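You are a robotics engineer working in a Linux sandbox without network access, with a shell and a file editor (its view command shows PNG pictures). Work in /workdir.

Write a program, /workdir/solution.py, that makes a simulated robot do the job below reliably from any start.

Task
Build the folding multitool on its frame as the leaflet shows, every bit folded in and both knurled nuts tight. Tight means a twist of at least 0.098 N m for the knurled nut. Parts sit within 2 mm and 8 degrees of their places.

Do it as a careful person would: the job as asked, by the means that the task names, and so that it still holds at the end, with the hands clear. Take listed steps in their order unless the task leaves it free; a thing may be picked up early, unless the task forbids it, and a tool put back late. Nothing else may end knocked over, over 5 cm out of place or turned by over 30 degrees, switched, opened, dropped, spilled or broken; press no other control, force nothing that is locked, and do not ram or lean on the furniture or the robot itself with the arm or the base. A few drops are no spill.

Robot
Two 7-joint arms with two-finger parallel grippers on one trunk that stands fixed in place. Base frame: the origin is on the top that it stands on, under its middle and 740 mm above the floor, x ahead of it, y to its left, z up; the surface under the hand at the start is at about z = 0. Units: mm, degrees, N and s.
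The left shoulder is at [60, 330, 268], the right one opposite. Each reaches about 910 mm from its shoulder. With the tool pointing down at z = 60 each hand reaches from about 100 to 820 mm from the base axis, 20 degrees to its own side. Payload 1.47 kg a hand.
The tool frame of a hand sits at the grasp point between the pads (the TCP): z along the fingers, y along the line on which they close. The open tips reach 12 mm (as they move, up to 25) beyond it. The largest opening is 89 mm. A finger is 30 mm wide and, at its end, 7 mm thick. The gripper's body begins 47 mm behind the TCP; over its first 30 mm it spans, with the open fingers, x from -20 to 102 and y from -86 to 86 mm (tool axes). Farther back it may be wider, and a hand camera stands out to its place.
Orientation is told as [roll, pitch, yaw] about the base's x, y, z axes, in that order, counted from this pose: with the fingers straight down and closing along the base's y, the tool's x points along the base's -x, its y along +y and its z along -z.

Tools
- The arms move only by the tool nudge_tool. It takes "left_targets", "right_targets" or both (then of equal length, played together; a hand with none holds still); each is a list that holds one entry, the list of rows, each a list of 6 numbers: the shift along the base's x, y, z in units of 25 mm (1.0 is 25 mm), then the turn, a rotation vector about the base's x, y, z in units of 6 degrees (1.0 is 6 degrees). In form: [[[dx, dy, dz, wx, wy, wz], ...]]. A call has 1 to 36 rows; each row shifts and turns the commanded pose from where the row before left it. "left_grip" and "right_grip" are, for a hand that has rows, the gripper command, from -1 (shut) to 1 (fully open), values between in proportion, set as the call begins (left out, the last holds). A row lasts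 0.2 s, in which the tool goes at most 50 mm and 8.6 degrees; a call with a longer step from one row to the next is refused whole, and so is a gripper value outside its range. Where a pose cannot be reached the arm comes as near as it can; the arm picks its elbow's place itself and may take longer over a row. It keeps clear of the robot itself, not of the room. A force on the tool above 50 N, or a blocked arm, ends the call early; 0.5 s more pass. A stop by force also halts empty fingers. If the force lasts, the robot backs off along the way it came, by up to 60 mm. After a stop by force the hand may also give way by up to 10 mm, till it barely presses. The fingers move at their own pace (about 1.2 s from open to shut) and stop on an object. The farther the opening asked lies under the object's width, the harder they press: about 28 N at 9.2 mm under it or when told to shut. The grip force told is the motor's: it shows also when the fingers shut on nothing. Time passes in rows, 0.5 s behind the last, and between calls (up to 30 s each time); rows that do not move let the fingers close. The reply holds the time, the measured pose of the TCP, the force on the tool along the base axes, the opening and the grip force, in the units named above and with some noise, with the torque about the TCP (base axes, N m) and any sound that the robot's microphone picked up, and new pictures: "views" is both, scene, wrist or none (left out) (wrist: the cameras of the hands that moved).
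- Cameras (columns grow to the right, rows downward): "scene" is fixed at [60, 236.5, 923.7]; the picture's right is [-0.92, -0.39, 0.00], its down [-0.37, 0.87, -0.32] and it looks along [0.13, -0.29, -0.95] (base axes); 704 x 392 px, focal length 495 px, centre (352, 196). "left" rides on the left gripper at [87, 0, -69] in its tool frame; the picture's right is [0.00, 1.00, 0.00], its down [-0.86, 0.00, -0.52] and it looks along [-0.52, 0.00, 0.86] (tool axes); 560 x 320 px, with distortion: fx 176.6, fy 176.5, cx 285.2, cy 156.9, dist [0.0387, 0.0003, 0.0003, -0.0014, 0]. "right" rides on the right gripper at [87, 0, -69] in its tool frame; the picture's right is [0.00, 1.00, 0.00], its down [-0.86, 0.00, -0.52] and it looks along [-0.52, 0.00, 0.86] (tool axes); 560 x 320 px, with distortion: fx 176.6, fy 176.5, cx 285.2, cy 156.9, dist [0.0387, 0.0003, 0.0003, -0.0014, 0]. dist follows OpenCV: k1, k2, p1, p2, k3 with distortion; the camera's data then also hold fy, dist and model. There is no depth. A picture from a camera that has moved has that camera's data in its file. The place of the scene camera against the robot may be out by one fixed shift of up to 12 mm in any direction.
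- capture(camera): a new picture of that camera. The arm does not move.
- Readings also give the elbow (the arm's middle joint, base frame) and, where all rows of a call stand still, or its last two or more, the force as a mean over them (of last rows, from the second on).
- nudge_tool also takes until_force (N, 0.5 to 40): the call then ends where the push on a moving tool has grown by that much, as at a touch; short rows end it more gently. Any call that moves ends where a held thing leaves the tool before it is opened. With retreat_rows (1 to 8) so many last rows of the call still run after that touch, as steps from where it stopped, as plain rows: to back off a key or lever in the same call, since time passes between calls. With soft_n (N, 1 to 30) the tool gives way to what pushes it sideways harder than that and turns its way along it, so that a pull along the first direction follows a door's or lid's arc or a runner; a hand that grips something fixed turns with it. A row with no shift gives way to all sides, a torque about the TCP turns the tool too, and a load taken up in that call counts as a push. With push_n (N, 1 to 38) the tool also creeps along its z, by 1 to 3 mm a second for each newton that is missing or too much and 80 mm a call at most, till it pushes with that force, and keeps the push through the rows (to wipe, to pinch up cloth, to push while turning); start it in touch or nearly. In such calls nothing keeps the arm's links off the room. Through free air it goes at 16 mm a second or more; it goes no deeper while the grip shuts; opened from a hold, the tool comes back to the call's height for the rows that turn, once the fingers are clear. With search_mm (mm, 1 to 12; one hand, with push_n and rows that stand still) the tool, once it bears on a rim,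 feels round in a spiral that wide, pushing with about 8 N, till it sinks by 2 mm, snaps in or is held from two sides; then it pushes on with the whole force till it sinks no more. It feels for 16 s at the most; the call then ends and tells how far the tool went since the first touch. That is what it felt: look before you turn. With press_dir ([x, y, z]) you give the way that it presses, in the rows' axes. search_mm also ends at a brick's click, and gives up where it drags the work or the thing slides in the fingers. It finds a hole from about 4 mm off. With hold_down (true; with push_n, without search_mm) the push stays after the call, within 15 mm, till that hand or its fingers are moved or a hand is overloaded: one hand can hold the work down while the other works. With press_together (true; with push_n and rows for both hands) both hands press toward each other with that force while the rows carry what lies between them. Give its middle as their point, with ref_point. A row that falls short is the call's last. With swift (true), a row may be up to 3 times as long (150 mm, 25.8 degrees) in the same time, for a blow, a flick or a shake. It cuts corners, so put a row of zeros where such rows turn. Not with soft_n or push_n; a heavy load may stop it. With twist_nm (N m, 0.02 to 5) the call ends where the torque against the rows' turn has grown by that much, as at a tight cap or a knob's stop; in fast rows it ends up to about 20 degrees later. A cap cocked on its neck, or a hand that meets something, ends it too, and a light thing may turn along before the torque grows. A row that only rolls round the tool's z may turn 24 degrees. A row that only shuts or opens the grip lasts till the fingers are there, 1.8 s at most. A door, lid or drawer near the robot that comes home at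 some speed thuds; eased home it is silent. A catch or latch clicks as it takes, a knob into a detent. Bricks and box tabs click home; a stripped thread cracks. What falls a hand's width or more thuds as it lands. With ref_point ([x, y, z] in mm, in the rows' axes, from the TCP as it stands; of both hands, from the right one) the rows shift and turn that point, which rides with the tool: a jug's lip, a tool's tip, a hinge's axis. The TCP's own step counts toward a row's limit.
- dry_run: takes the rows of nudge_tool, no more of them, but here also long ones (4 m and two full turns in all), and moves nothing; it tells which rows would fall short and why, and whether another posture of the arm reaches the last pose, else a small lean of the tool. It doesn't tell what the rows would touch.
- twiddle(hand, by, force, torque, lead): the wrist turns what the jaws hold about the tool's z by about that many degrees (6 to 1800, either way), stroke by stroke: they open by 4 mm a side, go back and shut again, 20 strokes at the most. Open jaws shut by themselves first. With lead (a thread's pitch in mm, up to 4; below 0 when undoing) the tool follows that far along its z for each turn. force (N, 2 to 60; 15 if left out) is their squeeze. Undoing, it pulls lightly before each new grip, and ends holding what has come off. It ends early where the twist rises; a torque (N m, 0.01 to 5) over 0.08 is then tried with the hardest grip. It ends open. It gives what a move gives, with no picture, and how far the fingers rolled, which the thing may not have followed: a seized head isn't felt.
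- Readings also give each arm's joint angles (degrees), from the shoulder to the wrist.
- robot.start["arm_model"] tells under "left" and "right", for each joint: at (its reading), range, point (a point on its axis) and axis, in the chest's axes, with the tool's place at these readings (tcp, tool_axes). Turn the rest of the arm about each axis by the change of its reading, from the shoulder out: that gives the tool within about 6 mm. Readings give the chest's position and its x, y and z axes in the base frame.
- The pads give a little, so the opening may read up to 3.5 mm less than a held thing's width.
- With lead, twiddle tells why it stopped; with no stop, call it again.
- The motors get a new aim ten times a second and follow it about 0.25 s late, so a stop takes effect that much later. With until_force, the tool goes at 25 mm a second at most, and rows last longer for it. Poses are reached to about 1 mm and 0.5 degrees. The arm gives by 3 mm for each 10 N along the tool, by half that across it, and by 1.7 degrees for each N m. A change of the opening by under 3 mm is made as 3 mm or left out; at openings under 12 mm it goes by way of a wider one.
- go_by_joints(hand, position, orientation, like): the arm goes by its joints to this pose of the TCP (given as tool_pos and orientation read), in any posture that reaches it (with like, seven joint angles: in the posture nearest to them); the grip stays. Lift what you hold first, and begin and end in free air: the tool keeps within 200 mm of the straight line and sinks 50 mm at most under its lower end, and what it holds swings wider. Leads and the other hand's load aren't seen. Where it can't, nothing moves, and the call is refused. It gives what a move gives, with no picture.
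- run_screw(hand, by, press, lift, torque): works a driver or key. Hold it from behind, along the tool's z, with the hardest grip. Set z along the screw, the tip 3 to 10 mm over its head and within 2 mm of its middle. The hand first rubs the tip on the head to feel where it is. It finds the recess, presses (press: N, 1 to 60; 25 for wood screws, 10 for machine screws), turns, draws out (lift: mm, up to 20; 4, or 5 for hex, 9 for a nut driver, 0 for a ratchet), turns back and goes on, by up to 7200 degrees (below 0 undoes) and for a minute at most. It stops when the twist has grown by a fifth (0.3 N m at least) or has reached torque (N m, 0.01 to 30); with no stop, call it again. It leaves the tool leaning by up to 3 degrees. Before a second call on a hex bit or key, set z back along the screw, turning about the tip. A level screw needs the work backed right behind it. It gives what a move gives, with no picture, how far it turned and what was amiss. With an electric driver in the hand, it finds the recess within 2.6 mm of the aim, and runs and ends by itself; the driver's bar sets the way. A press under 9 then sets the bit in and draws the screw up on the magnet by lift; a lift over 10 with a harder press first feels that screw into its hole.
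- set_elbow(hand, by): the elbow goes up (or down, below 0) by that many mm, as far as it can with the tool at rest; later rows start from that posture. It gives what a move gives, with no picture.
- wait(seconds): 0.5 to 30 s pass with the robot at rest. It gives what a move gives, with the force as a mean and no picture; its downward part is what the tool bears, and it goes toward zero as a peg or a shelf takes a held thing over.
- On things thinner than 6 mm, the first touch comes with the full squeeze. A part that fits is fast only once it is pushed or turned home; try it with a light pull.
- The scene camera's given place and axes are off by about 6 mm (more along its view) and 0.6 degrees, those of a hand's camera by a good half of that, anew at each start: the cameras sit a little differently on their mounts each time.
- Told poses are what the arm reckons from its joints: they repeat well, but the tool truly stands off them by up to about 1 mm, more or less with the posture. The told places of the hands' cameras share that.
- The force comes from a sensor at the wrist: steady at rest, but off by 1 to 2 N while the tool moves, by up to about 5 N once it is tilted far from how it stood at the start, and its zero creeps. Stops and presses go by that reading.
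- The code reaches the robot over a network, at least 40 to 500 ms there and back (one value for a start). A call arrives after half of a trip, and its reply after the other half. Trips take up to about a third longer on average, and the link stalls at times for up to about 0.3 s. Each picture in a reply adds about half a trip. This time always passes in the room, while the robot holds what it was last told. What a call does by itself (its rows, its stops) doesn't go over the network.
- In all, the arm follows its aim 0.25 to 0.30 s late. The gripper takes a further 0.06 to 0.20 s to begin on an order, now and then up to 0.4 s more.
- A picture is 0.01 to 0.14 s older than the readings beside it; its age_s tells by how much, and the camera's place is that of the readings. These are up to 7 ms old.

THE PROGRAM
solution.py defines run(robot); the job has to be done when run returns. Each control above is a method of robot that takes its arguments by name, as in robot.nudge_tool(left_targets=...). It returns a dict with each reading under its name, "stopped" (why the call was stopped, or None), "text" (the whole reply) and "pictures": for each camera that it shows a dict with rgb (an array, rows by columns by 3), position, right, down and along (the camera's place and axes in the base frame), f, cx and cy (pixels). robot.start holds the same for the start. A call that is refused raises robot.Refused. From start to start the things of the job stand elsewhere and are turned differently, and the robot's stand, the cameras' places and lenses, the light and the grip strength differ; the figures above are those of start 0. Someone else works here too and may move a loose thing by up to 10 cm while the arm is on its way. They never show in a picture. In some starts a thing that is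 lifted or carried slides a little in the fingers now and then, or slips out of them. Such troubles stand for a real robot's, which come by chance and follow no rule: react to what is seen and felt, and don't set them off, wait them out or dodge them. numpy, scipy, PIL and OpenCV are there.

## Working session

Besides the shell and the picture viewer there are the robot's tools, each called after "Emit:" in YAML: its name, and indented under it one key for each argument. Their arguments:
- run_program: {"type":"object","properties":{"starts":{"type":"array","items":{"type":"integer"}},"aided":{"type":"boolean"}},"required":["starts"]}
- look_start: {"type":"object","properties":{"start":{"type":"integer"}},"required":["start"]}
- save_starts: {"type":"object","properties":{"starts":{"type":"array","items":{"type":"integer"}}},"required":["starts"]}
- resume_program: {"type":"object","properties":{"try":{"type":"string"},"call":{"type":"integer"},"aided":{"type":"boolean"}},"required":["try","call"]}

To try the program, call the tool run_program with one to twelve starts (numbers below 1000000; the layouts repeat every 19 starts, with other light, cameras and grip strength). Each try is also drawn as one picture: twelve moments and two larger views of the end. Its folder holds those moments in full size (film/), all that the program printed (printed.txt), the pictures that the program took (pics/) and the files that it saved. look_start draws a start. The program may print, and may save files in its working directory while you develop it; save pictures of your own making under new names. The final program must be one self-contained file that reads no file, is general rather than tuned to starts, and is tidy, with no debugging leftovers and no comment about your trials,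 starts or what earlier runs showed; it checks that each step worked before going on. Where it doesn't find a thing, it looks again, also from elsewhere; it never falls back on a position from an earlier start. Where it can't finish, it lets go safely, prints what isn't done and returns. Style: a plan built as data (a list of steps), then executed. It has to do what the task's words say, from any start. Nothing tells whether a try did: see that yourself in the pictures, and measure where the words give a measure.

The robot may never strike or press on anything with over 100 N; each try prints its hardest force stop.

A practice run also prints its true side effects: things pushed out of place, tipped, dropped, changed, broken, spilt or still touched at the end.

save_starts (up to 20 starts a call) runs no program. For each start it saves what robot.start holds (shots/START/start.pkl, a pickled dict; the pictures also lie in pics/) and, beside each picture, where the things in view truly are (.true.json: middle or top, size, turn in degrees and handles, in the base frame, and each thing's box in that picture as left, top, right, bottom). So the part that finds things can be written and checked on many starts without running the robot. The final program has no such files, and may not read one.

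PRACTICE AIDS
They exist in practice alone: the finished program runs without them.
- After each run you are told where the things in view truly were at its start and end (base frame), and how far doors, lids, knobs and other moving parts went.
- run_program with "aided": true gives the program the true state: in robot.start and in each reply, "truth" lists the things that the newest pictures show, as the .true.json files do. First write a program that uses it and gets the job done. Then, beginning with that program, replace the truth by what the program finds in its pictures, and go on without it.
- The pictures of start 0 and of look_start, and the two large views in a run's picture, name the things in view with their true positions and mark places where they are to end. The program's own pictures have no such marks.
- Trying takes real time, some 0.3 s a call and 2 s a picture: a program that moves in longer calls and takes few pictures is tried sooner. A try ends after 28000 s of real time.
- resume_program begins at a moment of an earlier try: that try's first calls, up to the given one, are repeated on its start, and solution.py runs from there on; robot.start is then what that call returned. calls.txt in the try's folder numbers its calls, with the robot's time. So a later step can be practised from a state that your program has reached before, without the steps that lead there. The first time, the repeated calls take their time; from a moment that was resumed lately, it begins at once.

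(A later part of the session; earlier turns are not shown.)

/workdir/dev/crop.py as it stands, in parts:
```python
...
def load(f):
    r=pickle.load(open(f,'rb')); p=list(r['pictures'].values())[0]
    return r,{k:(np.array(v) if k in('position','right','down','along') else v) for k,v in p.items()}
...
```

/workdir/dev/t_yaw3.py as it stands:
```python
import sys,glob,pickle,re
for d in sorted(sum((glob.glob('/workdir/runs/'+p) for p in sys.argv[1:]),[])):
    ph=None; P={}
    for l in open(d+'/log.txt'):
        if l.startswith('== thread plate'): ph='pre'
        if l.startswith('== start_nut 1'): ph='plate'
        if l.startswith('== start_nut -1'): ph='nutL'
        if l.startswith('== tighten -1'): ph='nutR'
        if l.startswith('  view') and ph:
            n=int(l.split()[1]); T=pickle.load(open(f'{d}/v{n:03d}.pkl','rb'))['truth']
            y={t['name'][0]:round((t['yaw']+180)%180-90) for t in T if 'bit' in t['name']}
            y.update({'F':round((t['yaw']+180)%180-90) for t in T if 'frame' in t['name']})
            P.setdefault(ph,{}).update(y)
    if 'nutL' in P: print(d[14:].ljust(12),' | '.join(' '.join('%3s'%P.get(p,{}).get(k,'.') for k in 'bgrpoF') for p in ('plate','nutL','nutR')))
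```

```bash
cd /workdir; grep "STACK\|^== \|PROT\|^ON" runs/060_start135/log.txt | cut -c1-200
```

```text
== start_nut 1
ON nut miss [ 0.6   0.36 -1.3 ]
STACK before (540, 0.06) b0 g0 r0 p0 o0 | P0[310.0, 45.0] F0[310.0, 45.0] | -90 -90 -90 -90 -93
STACK after  (540, 0.06) b0 g0 r0 p0 o0 | P0[310.0, 45.0] F0[310.0, 45.0] | -90 -90 -90 -90 -93
STACK felt b0 g0 r0 p0 o0 | P0[310.0, 45.0] F0[310.0, 45.0] | -90 -90 -90 -90 -93
== tighten 1
STACK before (540, 0.06) b0 g0 r0 p0 o0 | P0[310.0, 45.0] F0[310.0, 45.0] | -90 -90 -90 -90 -93
STACK after  (540, 0.06) b0 g0 r0 p0 o0 | P0[310.0, 45.0] F0[310.0, 45.0] | -90 -90 -90 -90 -93
STACK before (540, 0.06) b0 g0 r0 p0 o0 | P0[310.0, 45.0] F0[310.0, 45.0] | -90 -90 -90 -90 -93
STACK after  (540, 0.06) b0 g0 r0 p0 o0 | P0[310.0, 45.0] F0[310.0, 45.0] | -90 -90 -90 -90 -94
STACK before (540, 0.06) b0 g0 r0 p0 o0 | P0[310.0, 45.0] F0[310.0, 45.0] | -90 -90 -90 -90 -94
STACK after  (540, 0.06) b1 g1 r1 p1 o1 | P1[310.0, 45.0] F1[310.0, 45.0] | -89 -89 -89 -89 -93
STACK before (90, 0.16) b1 g1 r1 p1 o1 | P1[310.0, 45.0] F1[310.0, 45.0] | -89 -89 -89 -89 -93
STACK after  (90, 0.16) b1 g1 r1 p1 o1 | P1[310.0, 45.0] F1[310.0, 45.0] | -89 -89 -89 -89 -93
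STACK before (45, 0.11) b1 g1 r1 p1 o1 | P1[310.0, 45.0] F1[310.0, 45.0] | -89 -89 -89 -89 -93
STACK after  (45, 0.11) b1 g1 r0 p1 o0 | P0[310.0, 45.0] F0[310.0, 45.0] | -89 -89 -89 -90 -93
STACK felt b1 g1 r0 p1 o0 | P0[310.0, 45.0] F0[310.0, 45.0] | -89 -90 -89 -90 -93
== start_nut -1
ON nut miss [-0.02 -0.59 -2.2 ]
STACK before (540, 0.06) b1 g0 r0 p0 o0 | P0[310.0, 45.0] F0[310.0, 45.0] | -90 -90 -90 -90 -93
STACK after  (540, 0.06) b0 g0 r0 p0 o0 | P0[310.0, 45.0] F0[310.0, 45.0] | -90 -90 -90 -90 -93
STACK felt b0 g0 r0 p0 o0 | P0[310.0, 45.0] F0[310.0, 45.0] | -90 -90 -90 -90 -93
== tighten -1
STACK before (540, 0.06) b0 g0 r0 p0 o0 | P0[310.0, 45.0] F0[310.0, 45.0] | -90 -90 -90 -90 -93
STACK after  (540, 0.06) b1 g0 r0 p0 o0 | P0[311.0, 45.0] F0[310.0, 45.0] | -90 -90 -90 -90 -94
STACK before (540, 0.06) b1 g0 r0 p0 o0 | P0[311.0, 45.0] F0[310.0, 45.0] | -90 -90 -90 -90 -94
STACK after  (540, 0.06) b0 g0 r0 p0 o0 | P0[310.0, 45.0] F0[310.0, 45.0] | -91 -90 -90 -90 -94
STACK before (540, 0.06) b0 g0 r0 p0 o0 | P0[310.0, 45.0] F0[310.0, 45.0] | -91 -90 -90 -90 -94
STACK after  (540, 0.06) b1 g0 r1 p0 o1 | P1[310.0, 45.0] F0[310.0, 45.0] | -90 -89 -90 -89 -93
STACK before (90, 0.16) b1 g0 r1 p0 o1 | P1[310.0, 45.0] F0[310.0, 45.0] | -90 -89 -90 -89 -93
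STACK after  (90, 0.16) b1 g0 r0 p0 o0 | P0[310.0, 46.0] F0[310.0, 45.0] | -90 -90 -90 -90 -94
STACK before (45, 0.11) b1 g0 r0 p0 o0 | P0[310.0, 46.0] F0[310.0, 45.0] | -90 -90 -90 -90 -94
STACK after  (45, 0.11) b1 g0 r1 p0 o1 | P1[310.0, 46.0] F0[310.0, 45.0] | -90 -89 -90 -89 -93
STACK felt b1 g0 r1 p0 o1 | P1[310.0, 46.0] F0[310.0, 45.0] | -90 -89 -90 -89 -93
== check_bits
PROT 0.22 -1 7 b1 g0 r1 p0 o1
PROT 0.57 1 8 b1 g0 r1 p0 o1
== withdraw
```

```bash
cd /workdir && ls runs/059_start143 | grep -v "^v[0-9]\|^state"; for p in 03 04 05; do python3 dev/t_yaw3.py "${p}*" 2>/dev/null | grep -v "^059" ; done; awk '/== start_nut 1/{f=1} f' runs/059_start143/log.txt | grep "PROT\|^== \|^ON\|FELT\|TROUBLE\|twist\|rolled" | cut -c1-130
```

```text
calls.txt
film
film.png
log.txt
pics
printed.txt
solution.py
032_start23    1   0   1   0   1   0 |   2   0   2   0   2   1 |   .   .   .   .   .   .
032_start25    0  -1   0   0   0   0 |   0   0   0   0   0   0 |   .   .   .   .   .   .
032_start26    1   1   1   0   1   0 |   1   1   1  -2   1   0 |   .   .   .   .   .   .
032_start27    0   1   0   1   0   0 |   0   0   0  -3   0   0 |   .   .   .   .   .   .
032_start28    0   1   0   1   0   0 |   0   1   0   1   0   1 |   .   .   .   .   .   .
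032_start29   -2   1  -1   1  -1   0 |  -2   1   0   1   0   0 |   .   .   .   .   .   .
032_start30    0  -1   0  -1   0   0 |   1  -4   2  -4   2   0 |   .   .   .   .   .   .
032_start31    0   0   0   0   0   0 |   0   0   0   0   0   0 |   .   .   .   .   .   .
032_start32   -1  -1  -1  -1  -1   0 |   1   0   0   0   0   1 |   .   .   .   .   .   .
032_start34    0   0   0   0   0   0 |   1   0   1   0   1   1 |   .   .   .   .   .   .
032_start35    1   1   1   1   1   1 |   0   1   0   1   0   1 |   .   .   .   .   .   .
032_start36    1   1   1   1   1   1 |   1   1   0   1   1   0 |   .   .   .   .   .   .
034_start38    0   0   0   0   0   0 |  -1   3  -1   6 -16   1 |   .   .   .   .   .   .
034_start39    0   0   0   0   0   0 |   1   1   1   1   1   1 |   .   .   .   .   .   .
034_start40    1   1   1   1   1   1 |   0   0   0   0   0   0 |   .   .   .   .   .   .
034_start41    1   0   1   0   1   0 |   0   0   0   0   0   0 |   .   .   .   .   .   .
034_start42    1   1   1   1   2   1 |   0   1   0   1   0   1 |   .   .   .   .   .   .
034_start43    0   0   0   0   0   0 |   1   0   1   0   1   1 |   .   .   .   .   .   .
034_start52    0   0   0   0   0   0 |   1   0   0   0   0   0 |   .   .   .   .   .   .
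034_start53    0  -1   0  -1   0   0 |   1  -1   1  -1   1   0 |   .   .   .   .   .   .
034_start55    0   1   1   1   1   1 |   0  -1   0  -3   2   0 |   .   .   .   .   .   .
034_start56    1   1   1   1  -1   1 |   1   2   1   2  -1   1 |   .   .   .   .   .   .
034_start87    0   0   0   0   1   0 |   0  -1  -1  -1   1   0 |   .   .   .   .   .   .
038_start57   -1   0  -1   1  11   0 |   0   1   0   2  11   0 | -69 -65 -69 -62 -59 -67
038_start59    2   0   0   0   0   0 |   4  -2   3  -2   4   0 |   4  -2   3  -2   4   0
038_start60   -1   0   0   1 -16   0 |  -1   1  -1   1 -17   0 |  -1   1  -3  -2  -4   0
038_start62    0   0   0   0   0   0 |   1   1   1   1   0   1 |   1   1   1   1   0   1
038_start64   -1  -1  -3 -15   0   0 |   0   0  -2 -16   1   0 |  27  26  24  11  27  27
038_start66    0   1   0   1  -8   0 |   3  -5   3  -5  -4   0 |   4  -4   3  -3  -4   1
038_start70    0  -2   0  -2 -12   0 |   1  -1   0  -1 -11   0 |  61  61  61  61  60  61
038_start75    1   1  -1   1  12   0 |   1   1  -1   2  13   0 | -12 -13 -11 -13 -18 -12
039_start57   -1   1   1   1 -26   0 |   2  -1   2   0 -22   0 |  -3  -3  -3  -3  -3  -3
039_start59   -1  -2  -1   0  15   0 |  -1  -2  -1   0  15   0 |  -2  -2  -4   1   5   0
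039_start60   -2  -2   2   1  26   0 |  -1  -2   3   2  26   1 |  -2  -2  -2   1   5   1
039_start62    1   0   1   0  -3   1 |   1   0   1   0  -3   1 |   1   0   0   0  -3   0
039_start64   -1   1   1 -17   0   0 |  -1   1   1 -16   1   0 |  -1   6   1  -1   0   0
039_start66    0   1   0   4  30   0 |   0   1   0   5  30   0 |   1  -4   1  -4  -7  -1
039_start70    1   0   2   1   1   0 |   1   0   1   2   1   0 |   1  -1   1   0   1   0
039_start75   -1  -1  -1  13  -2   0 |   0   0   0  14  -2   0 |   0  -3   0   2  -1   1
040_start57    3   2   2   1 -15   0 |   3   1   3   1 -15   0 |   4   0   3  -1  -4   1
040_start59    1   0  24   0   0   0 |   0   0  24  -1   1   0 |   1   0   5   1  -4   0
040_start60   -1   0  -1  18   1   0 |   0   0   0  21   2   1 |  -1  -3   8   3   6   0
040_start62    1   1   2 -17  -1   1 |   1   1   1 -17  -1   0 |   1   1   1  -1  -1   0
040_start64   -1   0   2   0 -15   0 |   0   0   2   0 -15   0 |   0   0   1   0  -2   0
040_start66   -1   1  -1   2  15   0 |  -1   1  -1   1  15   0 |  -1   0  -2  -1   3   0
040_start70    1   0   1   0 -14   0 |   1   0   1   0 -14   0 |   1   1   1   0  -4   0
041_start102   1   0   1   0   1   1 |   0  -1   1  -1   0   0 |   0  -1   1  -1   0   0
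041_start103  -1  -1  -1  -1  -1   0 |   0   0   0   0   0   0 |   0  -1  -1  -1  -1   0
041_start104  -1  -1   1  -1   0   0 |  -1  -1   1  -1   0   0 |  -1  -1   1  -1   0   0
041_start106   0  -1   0  -1   0   0 |   0  -1   0  -1   1   0 |   0  -1   0  -1   1   0
041_start109   0   0   0   0   0   0 |   0   1   0   1   0   1 |   0   0   1   0   0   1
041_start110  -1   0  -1   0  -1   0 |   0   0  -1   0  -1   0 |  -1   0  -1   0  -1   0
041_start112   0   0   0   0   1   0 |   0   0   0   0   1   0 |   0   0   0   0   0   0
041_start113   0   1  -1   1   1   0 |   0   2  -1   2   0   1 |   0   2  -1   2   0   1
041_start96    1   1   1   1   1   1 |   0   0   0   0   0   0 |   0   0   1   0   0   0
041_start97    1   0   1   0   0   1 |   0   0   1   0   1   1 |   0   0   1   0   1   1
041_start99    0   0   0   0   0   0 |   1   0   1   0   0   0 |   0   0   0   0   0   0
044_start104   .   .   .   .   .   . |  -1  -1   1  -1   0   0 |  -1   .   .   .   .   0
048_start114   1   1   1   1   0   0 |   0   0   0   0   0   0 |   1   0   0   0   0   1
048_start115   0   0   0   0   0   0 |   0   0   0   0   0   0 |   0   0   0   0   0   0
048_start118   0   1   0   1   1   0 |   0   0  -1   1   0   0 |   0   1   0   1   1   1
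048_start119  -1  -1  -1  -1   0   0 |   0   0   0   0   0   0 |   0   0   0   0   0   1
048_start120   1   0   1   0   0   1 |   1  -1   1  -1   5   1 |   1  -1   1  -1   5   1
048_start121   1   1   1   1   0   1 |   0   0   0   1   0   0 |   0   1   0   1   0   0
048_start122   0   1   0  -1   0   0 |   0   1   0   0   0   0 |   1   0   0  -2   0   1
048_start123   0   0   0   0   1   0 |   0   0   0   0   1   1 |   0   0   0   0   0   0
048_start125   0   1   0   1   0   0 |   0   1   0   1   0   0 |   1   1   0   1   0   0
048_start126   0   0   0   0   0   0 |   1   0   1   0  -1   0 |   1   0   1   0  -1   0
048_start128  -1   0   0   0   0   0 |   0   0   0   0   1   1 |   0   0   0   0   0   0
048_start131   1   0   1   0   1   0 |   1   0   1   0   1   1 |   1   0   1   0   1   0
058_start132   0   0   0   0   0   0 |   0   0   0   0   0   1 |   .   .   .   .   .   .
058_start133   0   0   0   0   0   0 |   0   0   0   0   0   1 |   .   .   .   .   .   .
058_start135   0   0   0   0   0   0 |   0   0   0   0   0   0 |   .   .   .   .   .   .
== start_nut 1
ON nut miss [-0.18 -0.08 -1.5 ]
    r t1038 [260.5 133.2  63. ] -269.9 [-0.4  0.8] F [0.4, 0.3, 0.5] M [-0.03, 0.07, 0.0] g 24.1 0.0 E [101, -196, 530] J [77, 18,
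FELT 72.30003838178516
== tighten 1
    r t1103 [260.1 132.7  61. ] -270.0 [-0.3  0.3] F [0.2, 0.2, 0.9] M [0.01, 0.06, -0.01] g 24.1 0.0 E [99, -195, 530] J [78, 18,
    r t1143 [259.6 132.3  59.4] -269.8 [-0.3  0.1] F [0.1, 0.4, 1.1] M [-0.04, 0.04, -0.01] g 24.1 0.3 E [100, -195, 530] J [78, 1
    r t1189 [260.1 132.5  60.7] -208.0 [0.1 0.6] F [0.4, 0.1, 0.8] M [0.0, 0.08, -0.01] g 24.5 0.0 E [106, -198, 531] J [73, 18, -
    r t1202 [259.9 132.9  60.6] -224.5 [ 0.  -0.1] F [0.0, 0.4, 1.0] M [-0.03, 0.03, 0.0] g 24.5 0.1 E [103, -197, 531] J [76, 18,
    r t1216 [261.2 131.4  60.2] -227.4 [-0.1 -0.2] F [0.2, 0.4, 0.7] M [-0.03, 0.04, 0.0] g 24.5 0.1 E [103, -198, 531] J [76, 18,
FELT 68.60007676351184
== start_nut -1
FELT 66.60015352702368
TROUBLE the nut slipped out of the fingers
== recover the nut slipped out of the fingers
== start_nut -1
ON nut miss [-0.4  -0.55 -3.7 ]
    l t1420 [259.   59.3  61.9] 89.7 [0.1 0.7] F [-0.6, -0.1, 0.1] M [0.01, -0.08, 0.0] g 24.1 0.2 E [41, 318, 565] J [32, -11, 22
FELT 71.40003838178515
== tighten -1
    l t1489 [259.8  59.4  59.1] 90.1 [-1.  -0.3] F [-0.4, -0.1, 0.2] M [0.02, -0.07, -0.01] g 24.1 0.1 E [41, 321, 565] J [34, -12
    l t1528 [259.7  59.9  59.8] 90.0 [-0.1 -0.3] F [-0.6, 0.1, 0.2] M [-0.01, -0.09, 0.0] g 24.1 0.0 E [42, 320, 565] J [34, -11, 
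    l t1575 [259.7  59.7  60.4] 92.7 [ 0.3 -0.6] F [-0.3, 0.0, -0.1] M [0.01, -0.04, -0.01] g 24.1 0.1 E [42, 320, 565] J [35, -11
    l t1590 [259.9  59.6  60.3] 61.4 [-0.1 -0.2] F [-0.5, -0.2, -0.1] M [0.02, -0.08, -0.01] g 23.1 0.2 E [46, 323, 565] J [38, -1
    l t1603 [260.3  59.4  60.1] 58.1 [-0.1 -0. ] F [-0.6, -0.2, -0.2] M [0.04, -0.09, -0.01] g 24.5 0.1 E [47, 323, 565] J [39, -1
FELT 67.500191908575
== check_bits
PROT 1.54 -1 92 p-8
PROT 1.29 -1 93 p-8
TROUBLE a bit sticks out beside the plate
== recover a bit sticks out beside the plate
== slacken 1
== slacken -1
== tuck_in 0
== tuck_in -1
== tuck_in 1
== tuck_in 0
== tighten 1
    r t1769 [261.3 132.5  62.7] -121.5 [-0.4  0.1] F [-0.3, 0.3, 0.9] M [-0.02, -0.01, -0.01] g 24.5 0.0 E [147, -216, 529] J [44,
    r t1786 [261.  133.3  60.9] -136.5 [ 0.1 -0. ] F [0.0, 0.3, 0.6] M [-0.02, 0.03, -0.01] g 24.1 0.0 E [144, -215, 529] J [46, 1
    r t1799 [261.2 133.   60. ] -139.5 [ 0.1 -0. ] F [0.0, 0.4, 0.5] M [-0.03, 0.03, -0.02] g 24.1 0.0 E [144, -215, 529] J [46, 1
FELT 68.40007676351183
== tighten -1
    l t1845 [260.1  59.3  60.1] -13.9 [-0.2 -0.1] F [-0.4, -0.1, -0.2] M [0.04, -0.06, -0.01] g 24.1 0.0 E [60, 333, 566] J [56, -
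    l t1868 [260.1  59.4  59.2] 29.3 [-0.   0.4] F [-0.3, 0.0, -0.1] M [0.03, -0.04, -0.02] g 24.1 0.0 E [57, 328, 566] J [50, -10
    l t1881 [260.3  59.6  60.3] 27.0 [ 0.4 -0. ] F [-0.3, -0.1, -0.2] M [0.04, -0.05, 0.0] g 23.1 0.0 E [56, 329, 566] J [50, -10,
FELT 67.60003838178514
== check_bits
PROT 0.14 -1 94 
PROT 0.22 1 95 
== withdraw
```

```bash
cd /workdir && n=$(grep -n "fingers missed the red" runs/059_start148/log.txt | head -1 | cut -d: -f1); sed -n "$((n-42)),$((n+30))p" runs/059_start148/log.txt | cut -c1-210 | sed 's/ E \[.*\] J / J /'
```

```text
EASE [-0.1  -0.18] dt 2 True
LETGO spacer foot 34.8 F [0.3, 0.1, 1.2]
    r t405 [261.1  81.1  34.2] -89.7 [ 0.1 -0.1] F [0.2, 0.1, 0.6] M [0.0, 0.03, 0.0] g 20.9 0.0 J [31, 16, 32, 131, -15, 36, -16] 
    r t407 [261.1  81.   40.6] -89.7 [ 0.1 -0.1] F [0.2, 0.4, 0.5] M [-0.06, 0.03, 0.0] g 20.9 0.0 J [31, 15, 33, 131, -14, 37, -16] 
    r t409 [260.9  81.5  76. ] -89.8 [ 0.1 -0.1] F [0.3, 0.3, 0.5] M [-0.04, 0.05, 0.0] g 20.9 0.1 J [29, 10, 35, 130, -9, 42, -20] 
== check_fitted spacer 1 1
    r t411 [260.1  -4.5  76.2] -89.8 [ 0.1 -0.1] F [0.7, 0.2, 0.7] M [-0.03, 0.09, 0.0] g 20.9 0.1 J [25, -6, 34, 145, 5, 39, -35] 
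    r t412 [260.2  -4.5  76.2] -89.7 [ 0.1 -0.1] F [0.6, 0.3, 0.8] M [-0.03, 0.08, 0.0] g 20.9 0.1 J [25, -6, 34, 145, 5, 39, -35] 
  view 41
POST 1 [261.33  81.67  65.  ] off [ 1.5  -0.63] merit 0.92 41
SEES True True 41
== thread red bit 1 2
  NOREACH right 3 [192. 289.  14.] -270 [-0.  0.  0.] right hand would fall short: row 6 (row 6: the arm would meet the robot's body; short by 13.0 mm and 0.0 degrees; no clear posture reaches the last pose fro
  NOREACH right 3 [192. 289.  14.] -90 [ 0. -0.  0.] right hand would fall short: row 4 (row 4: the arm would meet the robot's body; short by 13.0 mm and 0.0 degrees; no clear posture reaches the last pose from
    r t417 [ 350.1 -400.5  169.8] -135.1 [0.  0.1] F [0.2, 0.3, 0.8] M [-0.03, 0.03, -0.01] g 20.9 0.1 J [-7, -33, -6, 152, -4, 61, -55] 
GRASP left [192.39 301.94  23.75] 90 lean -32 gap 25 cost 21.5 False
    l t421 [275.1 308.4 126.8] 199.1 [ 5.9 -0.4] F [-0.5, 0.4, 0.1] M [-0.04, -0.05, -0.01] g 25.2 0.0 J [-1, -52, 13, 170, 5, 63, 24] 
    l t424 [192.1 207.6  78.8] 269.7 [11.9  0. ] F [-0.6, 0.0, 0.1] M [0.01, -0.06, -0.02] g 25.2 0.1 J [10, -60, 50, 172, 35, 70, 111] 
    l t426 [191.8 207.5  79.5] 270.1 [11.9  0.1] F [-0.4, -0.5, 0.1] M [0.08, -0.05, -0.02] g 25.2 0.0 J [38, -46, 17, 174, 5, 60, 136] 
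    l t427 [192.5 208.6  79.3] 270.2 [11.9  0.1] F [-0.4, -0.4, 0.1] M [0.07, -0.03, -0.01] g 25.2 0.0 J [38, -46, 17, 174, 5, 60, 136] 
  view 42
    l t431 [192.9 224.6  80.4] 214.5 [17.9  0. ] F [-0.1, -0.5, 0.0] M [0.08, 0.01, 0.0] g 25.2 0.1 J [47, -41, 7, 172, -7, 64, 90] 
    l t434 [192.8 244.7  81.9] 152.1 [25.   0.1] F [0.1, -0.1, 0.0] M [0.03, 0.03, 0.0] g 25.2 0.0 J [58, -37, -4, 170, -17, 69, 37] 
    l t436 [192.2 264.3  83.8] 89.8 [31.9 -0.1] F [0.0, 0.2, 0.1] M [-0.03, 0.03, 0.0] g 25.2 0.0 J [69, -33, -14, 168, -24, 75, -18] 
    l t438 [192.2 264.4  83.8] 89.9 [31.9 -0.1] F [-0.2, 0.1, 0.1] M [-0.01, 0.01, -0.01] g 25.2 0.1 J [69, -33, -14, 168, -24, 75, -18] 
  view 43
MEAS red bit 0 True 1.83 [194.61 290.18  26.  ] y-90.1 t0.0 [42, 43] TRUE [195.0, 263.0, 24.0] y-90.0 t0
    l t443 [350.5 400.1 169.9] 134.9 [-0.1 -0.2] F [-0.5, -0.1, -0.1] M [0.03, -0.06, 0.01] g 25.2 0.1 J [41, -49, -47, 150, -36, 72, -27] 
    l t445 [350.4 400.1 169.5] 134.9 [-0.1 -0.1] F [-0.6, -0.1, 0.2] M [0.02, -0.07, 0.0] g 25.2 0.0 J [-1, -33, -12, 152, -7, 61, -52] 
  NOREACH right 3 [195. 290.  20.] -270 [-0.  0.  0.] right hand would fall short: row 7 (row 7: the arm would meet the robot's body; short by 7.0 mm and 0.0 degrees; no clear posture reaches the last pose from
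  NOREACH right 3 [195. 290.  20.] -90 [ 0. -0.  0.] right hand would fall short: row 7 (row 7: the arm would meet the robot's body; short by 7.0 mm and 0.0 degrees; no clear posture reaches the last pose from 
GRASP left [194.62 302.9   29.75] 90 lean -32 gap 25 cost 17.5 False
    l t450 [194.  269.1  84. ] 90.0 [31.9  0.2] F [-0.5, 0.1, 0.2] M [-0.01, -0.04, -0.04] g 25.2 0.2 J [30, -37, 28, 169, -4, 69, -39] 
    l t451 [194.1 269.   83.9] 90.0 [31.8  0.2] F [-0.3, 0.0, 0.3] M [-0.01, -0.02, -0.02] g 25.2 0.1 J [34, -36, 23, 169, -7, 70, -36] 
    l t452 [194.3 269.1  84. ] 90.0 [32.3 -0.2] F [0.0, 0.0, 0.5] M [-0.03, 0.02, 0.0] g 25.2 0.1 J [34, -36, 23, 169, -7, 70, -35] 
    l t454 [194.2 282.4  63.2] 90.1 [32.3 -0. ] F [-0.7, 0.1, 0.2] M [-0.01, -0.07, -0.05] g 25.2 0.1 J [33, -34, 23, 173, -8, 65, -35] 
    l t456 [195.1 284.1  58.7] 90.0 [32.3 -0.2] F [-0.1, -0.1, 0.2] M [0.0, 0.01, -0.01] g 25.2 0.0 J [33, -33, 23, 173, -9, 63, -35] 
    l t458 [194.5 285.6  57.7] 90.0 [31.9  0.2] F [-0.1, -0.5, 0.1] M [0.06, 0.01, 0.0] g 25.2 0.1 J [33, -34, 22, 174, -9, 63, -35] 
    l t465 [194.7 299.5  35.4] 90.0 [31.9  0.2] F [-0.2, 0.1, 0.0] M [0.01, 0.0, -0.01] g 25.2 0.1 J [30, -31, 23, 177, -11, 57, -34] 
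    l t467 [194.4 302.5  31. ] 90.0 [31.9  0.2] F [-0.6, -0.1, 0.1] M [0.02, -0.04, -0.03] g 25.2 0.0 J [30, -30, 23, 177, -12, 55, -34] 
    l t469 [193.7 299.2  35.6] 89.4 [31.7  0.3] F [-0.2, 0.0, 0.0] M [0.01, 0.01, -0.01] g 0.0 21.1 J [31, -31, 22, 177, -11, 57, -35] stopped in row 1 (left hand): the force on the tool passe
    l t470 [193.6 299.3  35.6] 89.4 [31.7  0.3] F [-0.2, 0.2, 0.3] M [-0.02, 0.01, -0.01] g 0.0 20.6 J [31, -31, 22, 177, -11, 57, -35] 
TROUBLE the fingers missed the red bit
== recover the fingers missed the red bit
    l t471 [193.6 299.3  35.5] 89.4 [31.7  0.3] F [-0.2, -0.1, 0.1] M [0.03, 0.01, -0.01] g 8.0 0.2 J [31, -31, 22, 177, -11, 57, -35] 
    l t473 [193.9 296.9  41.3] 89.4 [31.7  0.3] F [-0.3, -0.2, -0.1] M [0.05, -0.01, -0.02] g 8.0 0.0 J [31, -32, 22, 176, -10, 59, -35] 
    l t475 [194.1 269.1  84.2] 89.4 [31.7  0.3] F [0.0, -0.2, 0.0] M [0.04, 0.02, 0.0] g 8.0 0.1 J [35, -36, 22, 169, -7, 70, -36] 
== thread red bit 1 2
    l t479 [350.7 400.3 170.4] 134.9 [0. 0.] F [-0.5, -0.3, 0.0] M [0.05, -0.06, 0.02] g 8.0 0.1 J [5, -34, -17, 152, -11, 62, -49] 
  NOREACH right 3 [195. 290.  20.] -270 [-0.  0.  0.] right hand would fall short: row 7 (row 7: the arm would meet the robot's body; short by 7.0 mm and 0.0 degrees; no clear posture reaches the last pose from
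  NOREACH right 3 [195. 290.  20.] -90 [ 0. -0.  0.] right hand would fall short: row 7 (row 7: the arm would meet the robot's body; short by 7.0 mm and 0.0 degrees; no clear posture reaches the last pose from 
  NOREACH left 3 [195. 282.  34.] 90 [-55.   0.   0.] left hand would fall short: row 4 (row 4: the arm would meet the robot's body; short by 28.0 mm and 0.0 degrees; no clear posture reaches the last pose from
  NOREACH left 3 [195. 284.  35.] 90 [-65.   0.   0.] left hand would fall short: row 5 (row 5: the arm would meet the robot's body; short by 19.0 mm and 0.0 degrees; no clear posture reaches the last pose from
GRASP right [194.62 304.28  26.93] -270 lean -20 gap 25 cost 26.6 False
    r t484 [272.  -95.5 123.7] -112.7 [6.  0.3] F [0.6, 0.3, 0.8] M [-0.04, 0.08, 0.01] g 25.6 0.0 J [25, -29, 20, 158, 20, 48, -37] 
    r t486 [194.6 208.5  79. ] -90.1 [11.8  0.1] F [0.7, 0.6, 0.6] M [-0.09, 0.11, 0.01] g 25.6 0.2 J [41, 21, 35, 120, -16, 32, -4] 
    r t488 [195.  208.2  79. ] -90.1 [11.8  0.1] F [0.8, 0.4, 0.7] M [-0.07, 0.11, 0.02] g 25.6 0.0 J [41, 21, 35, 120, -16, 32, -4] 
  view 44
    r t492 [194.5 246.9  80.6] -180.0 [16.1  0.2] F [0.6, 0.4, 0.6] M [-0.08, 0.08, 0.03] g 25.6 0.0 J [60, 23, 17, 116, -4, 27, 78] 
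    r t496 [195.4 284.4  80.4] -270.1 [19.9 -0.1] F [0.6, 0.2, 0.7] M [-0.07, 0.08, 0.03] g 25.6 0.1 J [78, 26, -1, 110, 11, 24, 158] 
    r t497 [195.1 284.3  80.4] -270.0 [19.9 -0.1] F [0.6, 0.3, 0.8] M [-0.09, 0.08, 0.03] g 25.6 0.0 J [78, 26, -1, 110, 11, 24, 158] 
  view 45
MEAS red bit 0 True 1.87 [196.56 289.7   26.  ] y-92.5 t0.0 [44, 45] TRUE [194.0, 264.0, 24.0] y-92.0 t0
  NOREACH right 5 [197. 290.  20.] 88 [-0.  0.  0.] right hand would fall short: row 14, 15, 16 (row 14: joint 1 at its end (1 is at the shoulder); short by 79.0 mm and 0.0 degrees; no clear posture reaches the
  NOREACH right 3 [197. 290.  20.] -92 [ 0. -0.  0.] right hand would fall short: row 6 (row 6: the arm would meet the robot's body; short by 6.0 mm and 0.0 degrees; no clear posture reaches the last pose from 
GRASP right [196.3  283.71  20.5 ] -272 lean 0 gap 25 cost 9.4 True
    r t502 [196.1 283.5  75.7] -272.3 [0.3 0.1] F [0.7, 0.1, 0.7] M [-0.01, 0.1, 0.0] g 25.6 0.0 J [82, 38, -6, 85, 4, 57, 167] 
    r t503 [196.6 283.4  75.8] -272.3 [0.3 0.1] F [0.7, 0.3, 0.9] M [-0.04, 0.09, 0.0] g 25.6 0.1 J [82, 38, -6, 85, 4, 57, 167] 
    r t505 [196.7 283.5  32.7] -272.3 [0.3 0.1] F [0.5, 0.5, 0.8] M [-0.06, 0.07, 0.01] g 25.6 0.1 J [82, 42, -6, 86, 5, 52, 167] 
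    r t507 [196.7 283.6  26.5] -272.3 [0.3 0.1] F [0.5, 0.3, 0.9] M [-0.03, 0.06, -0.01] g 25.6 0.0 J [82, 42, -6, 86, 5, 51, 167] 
    r t510 [196.8 283.8  21.6] -272.3 [0.3 0.1] F [0.4, 0.4, 0.7] M [-0.05, 0.05, 0.01] g 25.6 0.1 J [82, 43, -5, 86, 5, 51, 167] 
    r t511 [196.7 283.7  21.6] -272.3 [-0.  -0.3] F [0.2, -0.1, 0.7] M [0.01, 0.07, 0.0] g 13.6 27.9 J [82, 43, -6, 86, 5, 51, 167] 
    r t513 [196.9 283.7  24.9] -272.3 [-0.  -0.3] F [0.4, 0.3, 0.7] M [-0.03, 0.06, -0.01] g 13.6 27.6 J [82, 42, -6, 86, 4, 52, 167] 
```

```bash
cd /workdir && n=$(grep -n "  view 107" runs/059_start137/log.txt | head -1 | cut -d: -f1); m=$(grep -n "  view 108" runs/059_start137/log.txt | head -1 | cut -d: -f1); sed -n "$((n-3)),$((m+1))p" runs/059_start137/log.txt | cut -c1-200 | sed 's/ M \[[^]]*\]//' | head -60; grep "^CAL" runs/059_start137/log.txt
```

```text
  view 106
    r t1637 [ 418.1 -141.6   88.7] -74.9 [53.1 14.3] F [1.5, 0.6, -1.3] g 27.2 0.1 E [294, -327, 452] J [3, 42, -12, 111, -119, -74, 24] 
    r t1638 [ 418.  -141.9   87.7] -74.9 [53.1 14.5] F [1.7, 0.2, -0.8] g 27.2 0.1 E [294, -327, 452] J [3, 42, -12, 111, -119, -74, 24] 
  view 107
MEAS nut 1 True 1.88 [395.93 -58.67  19.5 ] y0.0 t0.0 [106, 107] TRUE [396.0, -58.0, 14.0] y-63.0 t180
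GRASP right [393.69 -50.36  22.09] -75 lean 55 gap 27 cost 8.3 False
    r t1643 [ 418.  -141.9   87.8] -74.9 [53.1 14.5] F [1.4, 0.2, -0.9] g 27.2 0.1 E [294, -327, 452] J [3, 42, -12, 111, -119, -74, 24] 
    r t1644 [ 418.  -141.9   87.8] -74.9 [53.1 14.5] F [1.6, 0.2, -1.2] g 27.2 0.2 E [294, -327, 452] J [3, 42, -12, 111, -119, -74, 24] 
    r t1649 [397.8 -65.7  32.2] -74.8 [53.1 14.4] F [1.7, 0.2, -0.6] g 27.2 0.1 E [309, -302, 429] J [8, 47, -6, 115, -111, -64, 19] 
    r t1651 [396.  -61.1  28.8] -74.9 [53.1 14.5] F [1.8, 0.2, -1.2] g 27.2 0.0 E [309, -300, 428] J [8, 48, -6, 115, -110, -64, 19] 
    r t1654 [397.4 -61.   29.4] -74.9 [53.1 14.3] F [1.4, -0.4, -1.1] g 27.2 0.0 E [310, -300, 427] J [8, 48, -6, 115, -110, -64, 19] 
    r t1656 [396.6 -61.6  29.7] -74.6 [53.2 14.1] F [1.5, 0.0, -0.9] g 27.2 0.1 E [309, -301, 429] J [8, 47, -6, 115, -110, -64, 18] 
    r t1658 [396.8 -61.6  29.6] -75.4 [53.2 14. ] F [1.4, 0.2, -1.5] g 27.2 0.2 E [309, -301, 429] J [8, 47, -6, 115, -110, -64, 19] 
    r t1661 [396.8 -60.8  29.9] -74.9 [53.1 14.5] F [1.3, 0.2, -0.9] g 27.2 0.0 E [309, -300, 428] J [8, 47, -6, 115, -110, -64, 19] 
    r t1664 [394.3 -50.4  21.8] -74.9 [53.1 14.5] F [1.9, -0.2, -0.7] g 27.2 0.0 E [312, -296, 423] J [9, 48, -5, 115, -109, -63, 18] 
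    r t1666 [394.4 -50.5  21.9] -74.9 [53.1 14.5] F [2.2, 0.2, -0.5] g 15.3 28.1 E [312, -296, 423] J [9, 48, -5, 115, -109, -63, 18] 
    r t1668 [394.9 -52.2  23.9] -75.0 [53.1 14.4] F [1.5, 0.1, -1.0] g 15.3 27.5 E [311, -297, 425] J [8, 48, -5, 115, -109, -63, 18] 
    r t1669 [396.5 -56.5  27.2] -74.9 [53.1 14.5] F [1.5, 0.3, -1.0] g 15.3 28.4 E [310, -299, 426] J [8, 48, -5, 115, -110, -63, 19] 
    r t1672 [ 418.9 -142.4   88.6] -75.0 [53.1 14.4] F [1.6, 0.5, -0.7] g 15.3 28.0 E [294, -328, 452] J [3, 42, -12, 111, -120, -74, 24] 
    r t1676 [421.1 -87.4  84.6] -105.0 [19.3 13.9] F [1.7, 0.5, -1.2] g 15.3 28.0 E [247, -220, 472] J [37, 38, -27, 97, -138, -66, 95] 
    r t1679 [423.2 -33.3  80.7] -134.8 [-14.3  14. ] F [2.3, 0.2, -0.7] g 15.3 27.5 E [254, -118, 345] J [55, 68, -44, 49, -146, -93, 158] 
    r t1680 [423.3 -33.3  80.8] -134.7 [-14.3  14. ] F [2.2, -0.2, -0.6] g 15.3 27.8 E [262, -128, 350] J [50, 65, -29, 48, -158, -91, 164] 
    r t1682 [408.8 -48.4  22.9] -135.2 [-14.1  14.2] F [2.1, 0.0, -0.8] g 15.3 28.1 E [242, -110, 353] J [57, 65, -39, 63, -149, -82, 156] 
    r t1685 [408.8 -48.2  15.5] -135.2 [-14.1  14.2] F [2.0, -0.2, -0.6] g 15.3 28.2 E [243, -110, 349] J [57, 66, -39, 63, -149, -81, 156] 
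LETGO nut foot 20.2 F [2.0, -0.2, -0.6]
    r t1687 [408.7 -48.2  15.3] -135.2 [-14.1  14.2] F [2.2, -0.3, -0.6] g 24.1 0.1 E [243, -110, 349] J [57, 66, -39, 63, -149, -81, 156] 
    r t1688 [410.3 -46.7  20.9] -135.2 [-14.1  14.2] F [2.6, -0.1, -0.4] g 24.1 0.0 E [244, -110, 349] J [57, 66, -39, 62, -149, -82, 156] 
    r t1691 [425.7 -31.3  80.9] -135.2 [-14.2  14.3] F [2.3, 0.3, -0.5] g 24.1 0.0 E [261, -122, 339] J [53, 68, -41, 46, -148, -94, 160] 
GRASP right [398.05 -57.97  13.4 ] 45 lean 0 gap 27 cost 13.7 False
    r t1695 [438.5 -18.   79.1] -79.5 [-9.7 10. ] F [2.4, 0.3, -0.2] g 27.2 0.0 E [257, -127, 360] J [51, 63, -32, 50, -155, -86, 107] 
    r t1697 [438.4 -17.8  79.1] -79.5 [-9.7 10. ] F [2.0, 0.1, -0.5] g 27.2 0.0 E [257, -127, 360] J [51, 63, -32, 50, -155, -86, 107] 
    r t1700 [452.4  -3.8  77.8] -17.5 [-5.   4.6] F [1.9, -0.1, -0.1] g 27.2 0.1 E [248, -132, 387] J [52, 57, -28, 57, -158, -77, 46] 
    r t1701 [452.3  -3.8  77.9] -17.6 [-5.   4.6] F [2.2, 0.3, -0.3] g 27.2 0.0 E [248, -132, 387] J [52, 57, -28, 57, -158, -77, 46] 
    r t1704 [466.3  10.7  75.7] 45.1 [0.1 0.1] F [2.0, 0.0, -0.3] g 27.2 0.1 E [240, -138, 407] J [52, 53, -26, 63, -158, -68, -18] 
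    r t1706 [466.5  10.4  76.5] 45.1 [-0.   0.1] F [2.0, 0.1, -0.2] g 27.2 0.1 E [254, -155, 410] J [44, 51, -8, 62, -173, -67, -9] 
    r t1707 [466.7  10.2  75.8] 45.1 [-0.1  0.2] F [1.8, -0.3, 0.1] g 27.2 0.0 E [254, -155, 410] J [44, 52, -8, 62, -173, -67, -9] 
  view 108
    r t1710 [397.6 -57.8  75.3] 45.0 [0.1 0.2] F [1.9, -0.1, -0.5] g 27.2 0.1 E [185, -177, 491] J [58, 32, -27, 98, -162, -54, -21] 
CAL right [ 2.21 -0.97  0.73  0.38  0.35 -0.12] [310.9  -54.81  29.  ] y90.0 t0.0
CAL left [0.03 2.84 5.35 0.1  0.1  0.11] [309.61 -54.73  29.  ] y90.1 t0.0
```

```bash
cd /workdir && python3 - <<'E'
import pickle,glob
last=None
for f in sorted(glob.glob('runs/059_start137/v*.pkl')):
    d=pickle.load(open(f,'rb')); L=[t for t in d['truth'] if 'leaflet' in t['name']]
    n=int(f[-7:-4])
    if L and (L[0]['centre']!=last or 100<n<112): print(n,L[0]['centre'],L[0]['yaw'],L[0]['tilt'],d['pose'][0].round(),round(d['pose'][1]),d['pose'][2].round()); last=L[0]['centre']
E
n=$(grep -n "  view 104" runs/059_start137/log.txt | head -1 | cut -d: -f1); m=$(grep -n "  view 106" runs/059_start137/log.txt | head -1 | cut -d: -f1); sed -n "$((n-3)),$((m+1))p" runs/059_start137/log.txt | cut -c1-170 | sed 's/ M \[[^]]*\]//' | head -60; grep TROUBLE runs/059_start137/log.txt; cat src/10_base.py | sed -n 1,40p; grep -n "BOARD_SIDES\|BOARD_TOP =" src/30_shape.py
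```

```text
1 [589.0, -85.0, 133.0] -89.0 0 [290.  44. 171.] -90 [-0.  0.  0.]
101 [589.0, -85.0, 133.0] -89.0 0 [179.  43.  76.] -2 [-0. -0.  0.]
102 [589.0, -85.0, 133.0] -89.0 0 [173. -41.  79.] -92 [12. -1.  0.]
103 [589.0, -85.0, 133.0] -89.0 0 [174. -58.  89.] -92 [55. -2.  0.]
104 [589.0, -85.0, 133.0] -89.0 0 [465.  11.  76.] 45 [ 0.  0. -0.]
105 [589.0, -85.0, 133.0] -89.0 0 [397. -59.  76.] 46 [-0.  0.  0.]
106 [589.0, -85.0, 133.0] -89.0 0 [ 417. -137.   80.] -75 [12.  3. -0.]
107 [589.0, -85.0, 133.0] -89.0 0 [ 418. -142.   88.] -75 [53. 14. -0.]
108 [592.0, -85.0, 133.0] -88.0 0 [467.  10.  76.] 45 [-0.  0.  0.]
109 [592.0, -85.0, 133.0] -88.0 0 [398. -58.  75.] 45 [ 0.  0. -0.]
110 [592.0, -85.0, 133.0] -88.0 0 [ 379. -161.   76.] -105 [ 0. -0.  0.]
111 [592.0, -85.0, 133.0] -88.0 0 [401. -77.  76.] -105 [-0. -0.  0.]
    r t1610 [465.4  10.7  76. ] 45.7 [-0.1 -0.1] F [1.8, 0.5, 0.0] g 27.2 0.1 E [239, -138, 408] J [52, 53, -26, 63, -158, -68, -18] 
    r t1611 [465.2  10.6  76.1] 45.6 [-0.1 -0.1] F [1.7, 0.5, -0.3] g 27.2 0.1 E [239, -138, 408] J [52, 53, -26, 63, -158, -68, -18] 
    r t1612 [465.2  10.7  75.8] 45.1 [0.4 0.1] F [1.6, 0.4, 0.0] g 27.2 0.0 E [239, -139, 409] J [52, 52, -26, 64, -158, -68, -18] 
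  view 104
    r t1616 [396.9 -58.7  76.1] 45.6 [-0.1  0.2] F [1.7, 0.2, -0.1] g 27.2 0.0 E [184, -177, 491] J [58, 32, -28, 98, -162, -54, -22] 
    r t1617 [396.8 -58.7  76.1] 45.6 [-0.1  0.2] F [1.7, 0.2, -0.3] g 27.2 0.1 E [184, -177, 491] J [58, 32, -28, 98, -162, -54, -22] 
  view 105
MEAS nut 1 True 1.92 [395.86 -58.91  19.5 ] y0.0 t0.0 [104, 105] TRUE [396.0, -58.0, 14.0] y-63.0 t180
GRASP right [393.63 -50.6   22.09] -75 lean 55 gap 27 cost 11.3 False
    r t1626 [406.8 -94.9  78.2] -11.3 [5.5 1.6] F [1.9, 0.4, -0.3] g 27.2 0.0 E [183, -191, 501] J [59, 30, -40, 106, -149, -53, 15] 
    r t1627 [406.4 -95.   77.8] -11.2 [5.5 1.6] F [1.5, 0.1, -0.5] g 27.2 0.0 E [192, -209, 506] J [50, 28, -28, 105, -156, -51, 22] 
    r t1630 [ 416.8 -137.6   78.6] -75.1 [11.6  3.2] F [2.0, 0.1, -0.4] g 27.2 0.1 E [199, -219, 507] J [50, 28, -41, 111, -142, -54, 62] 
    r t1632 [ 416.9 -137.3   78.8] -75.0 [11.6  3.1] F [1.6, 0.2, 0.0] g 27.2 0.0 E [205, -244, 513] J [39, 25, -26, 110, -150, -51, 70] 
    r t1633 [ 417.1 -137.4   80.1] -75.0 [11.6  3.2] F [1.9, 0.1, -0.6] g 27.2 0.0 E [205, -243, 513] J [39, 25, -26, 110, -150, -51, 70] 
  view 106
    r t1637 [ 418.1 -141.6   88.7] -74.9 [53.1 14.3] F [1.5, 0.6, -1.3] g 27.2 0.1 E [294, -327, 452] J [3, 42, -12, 111, -119, -74, 24] 
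TROUBLE the purple bit slipped out of the fingers
TROUBLE the fingers missed the purple bit
TROUBLE the plate slipped out of the fingers
TROUBLE the fingers missed the nut
TROUBLE the nut is not where it was seen
"""Builds the folding multitool: five bits and five spacers on the frame's two posts, the side plate, and two nuts.

The hand cameras are calibrated on the frame's holder and find the parts by tint and outline. Fitting goes by touch.
The plan, a list of steps, and its execution are at the end of the file.
"""
from collections import namedtuple
from functools import cached_property
from itertools import product

import cv2
import numpy as np
from numpy.lib.stride_tricks import sliding_window_view
from scipy.ndimage import median_filter
from scipy.optimize import least_squares
from scipy.spatial.transform import Rotation

# Lengths are in mm, angles in degrees, places in the robot's base frame.
UP = np.array([0.0, 0.0, 1.0])


# ---------------------------------------------------------------- geometry

def turn(vector):
    return Rotation.from_rotvec(np.array(vector, float), degrees=True).as_matrix()


def rotvec(matrix):
    return Rotation.from_matrix(matrix).as_rotvec(degrees=True)


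def wrap(angle, period=360.0):
    return (angle + period / 2) % period - period / 2


def heading(yaw):
    return np.array([np.cos(np.radians(yaw)), np.sin(np.radians(yaw)), 0.0])


def bearing(vector):
    return float(np.degrees(np.arctan2(vector[1], vector[0])))
179:BOARD_SIDES = (-280.0, 280.0), (-160.0, 110.0)  # in the holder's frame: x to the left, y toward the robot
```

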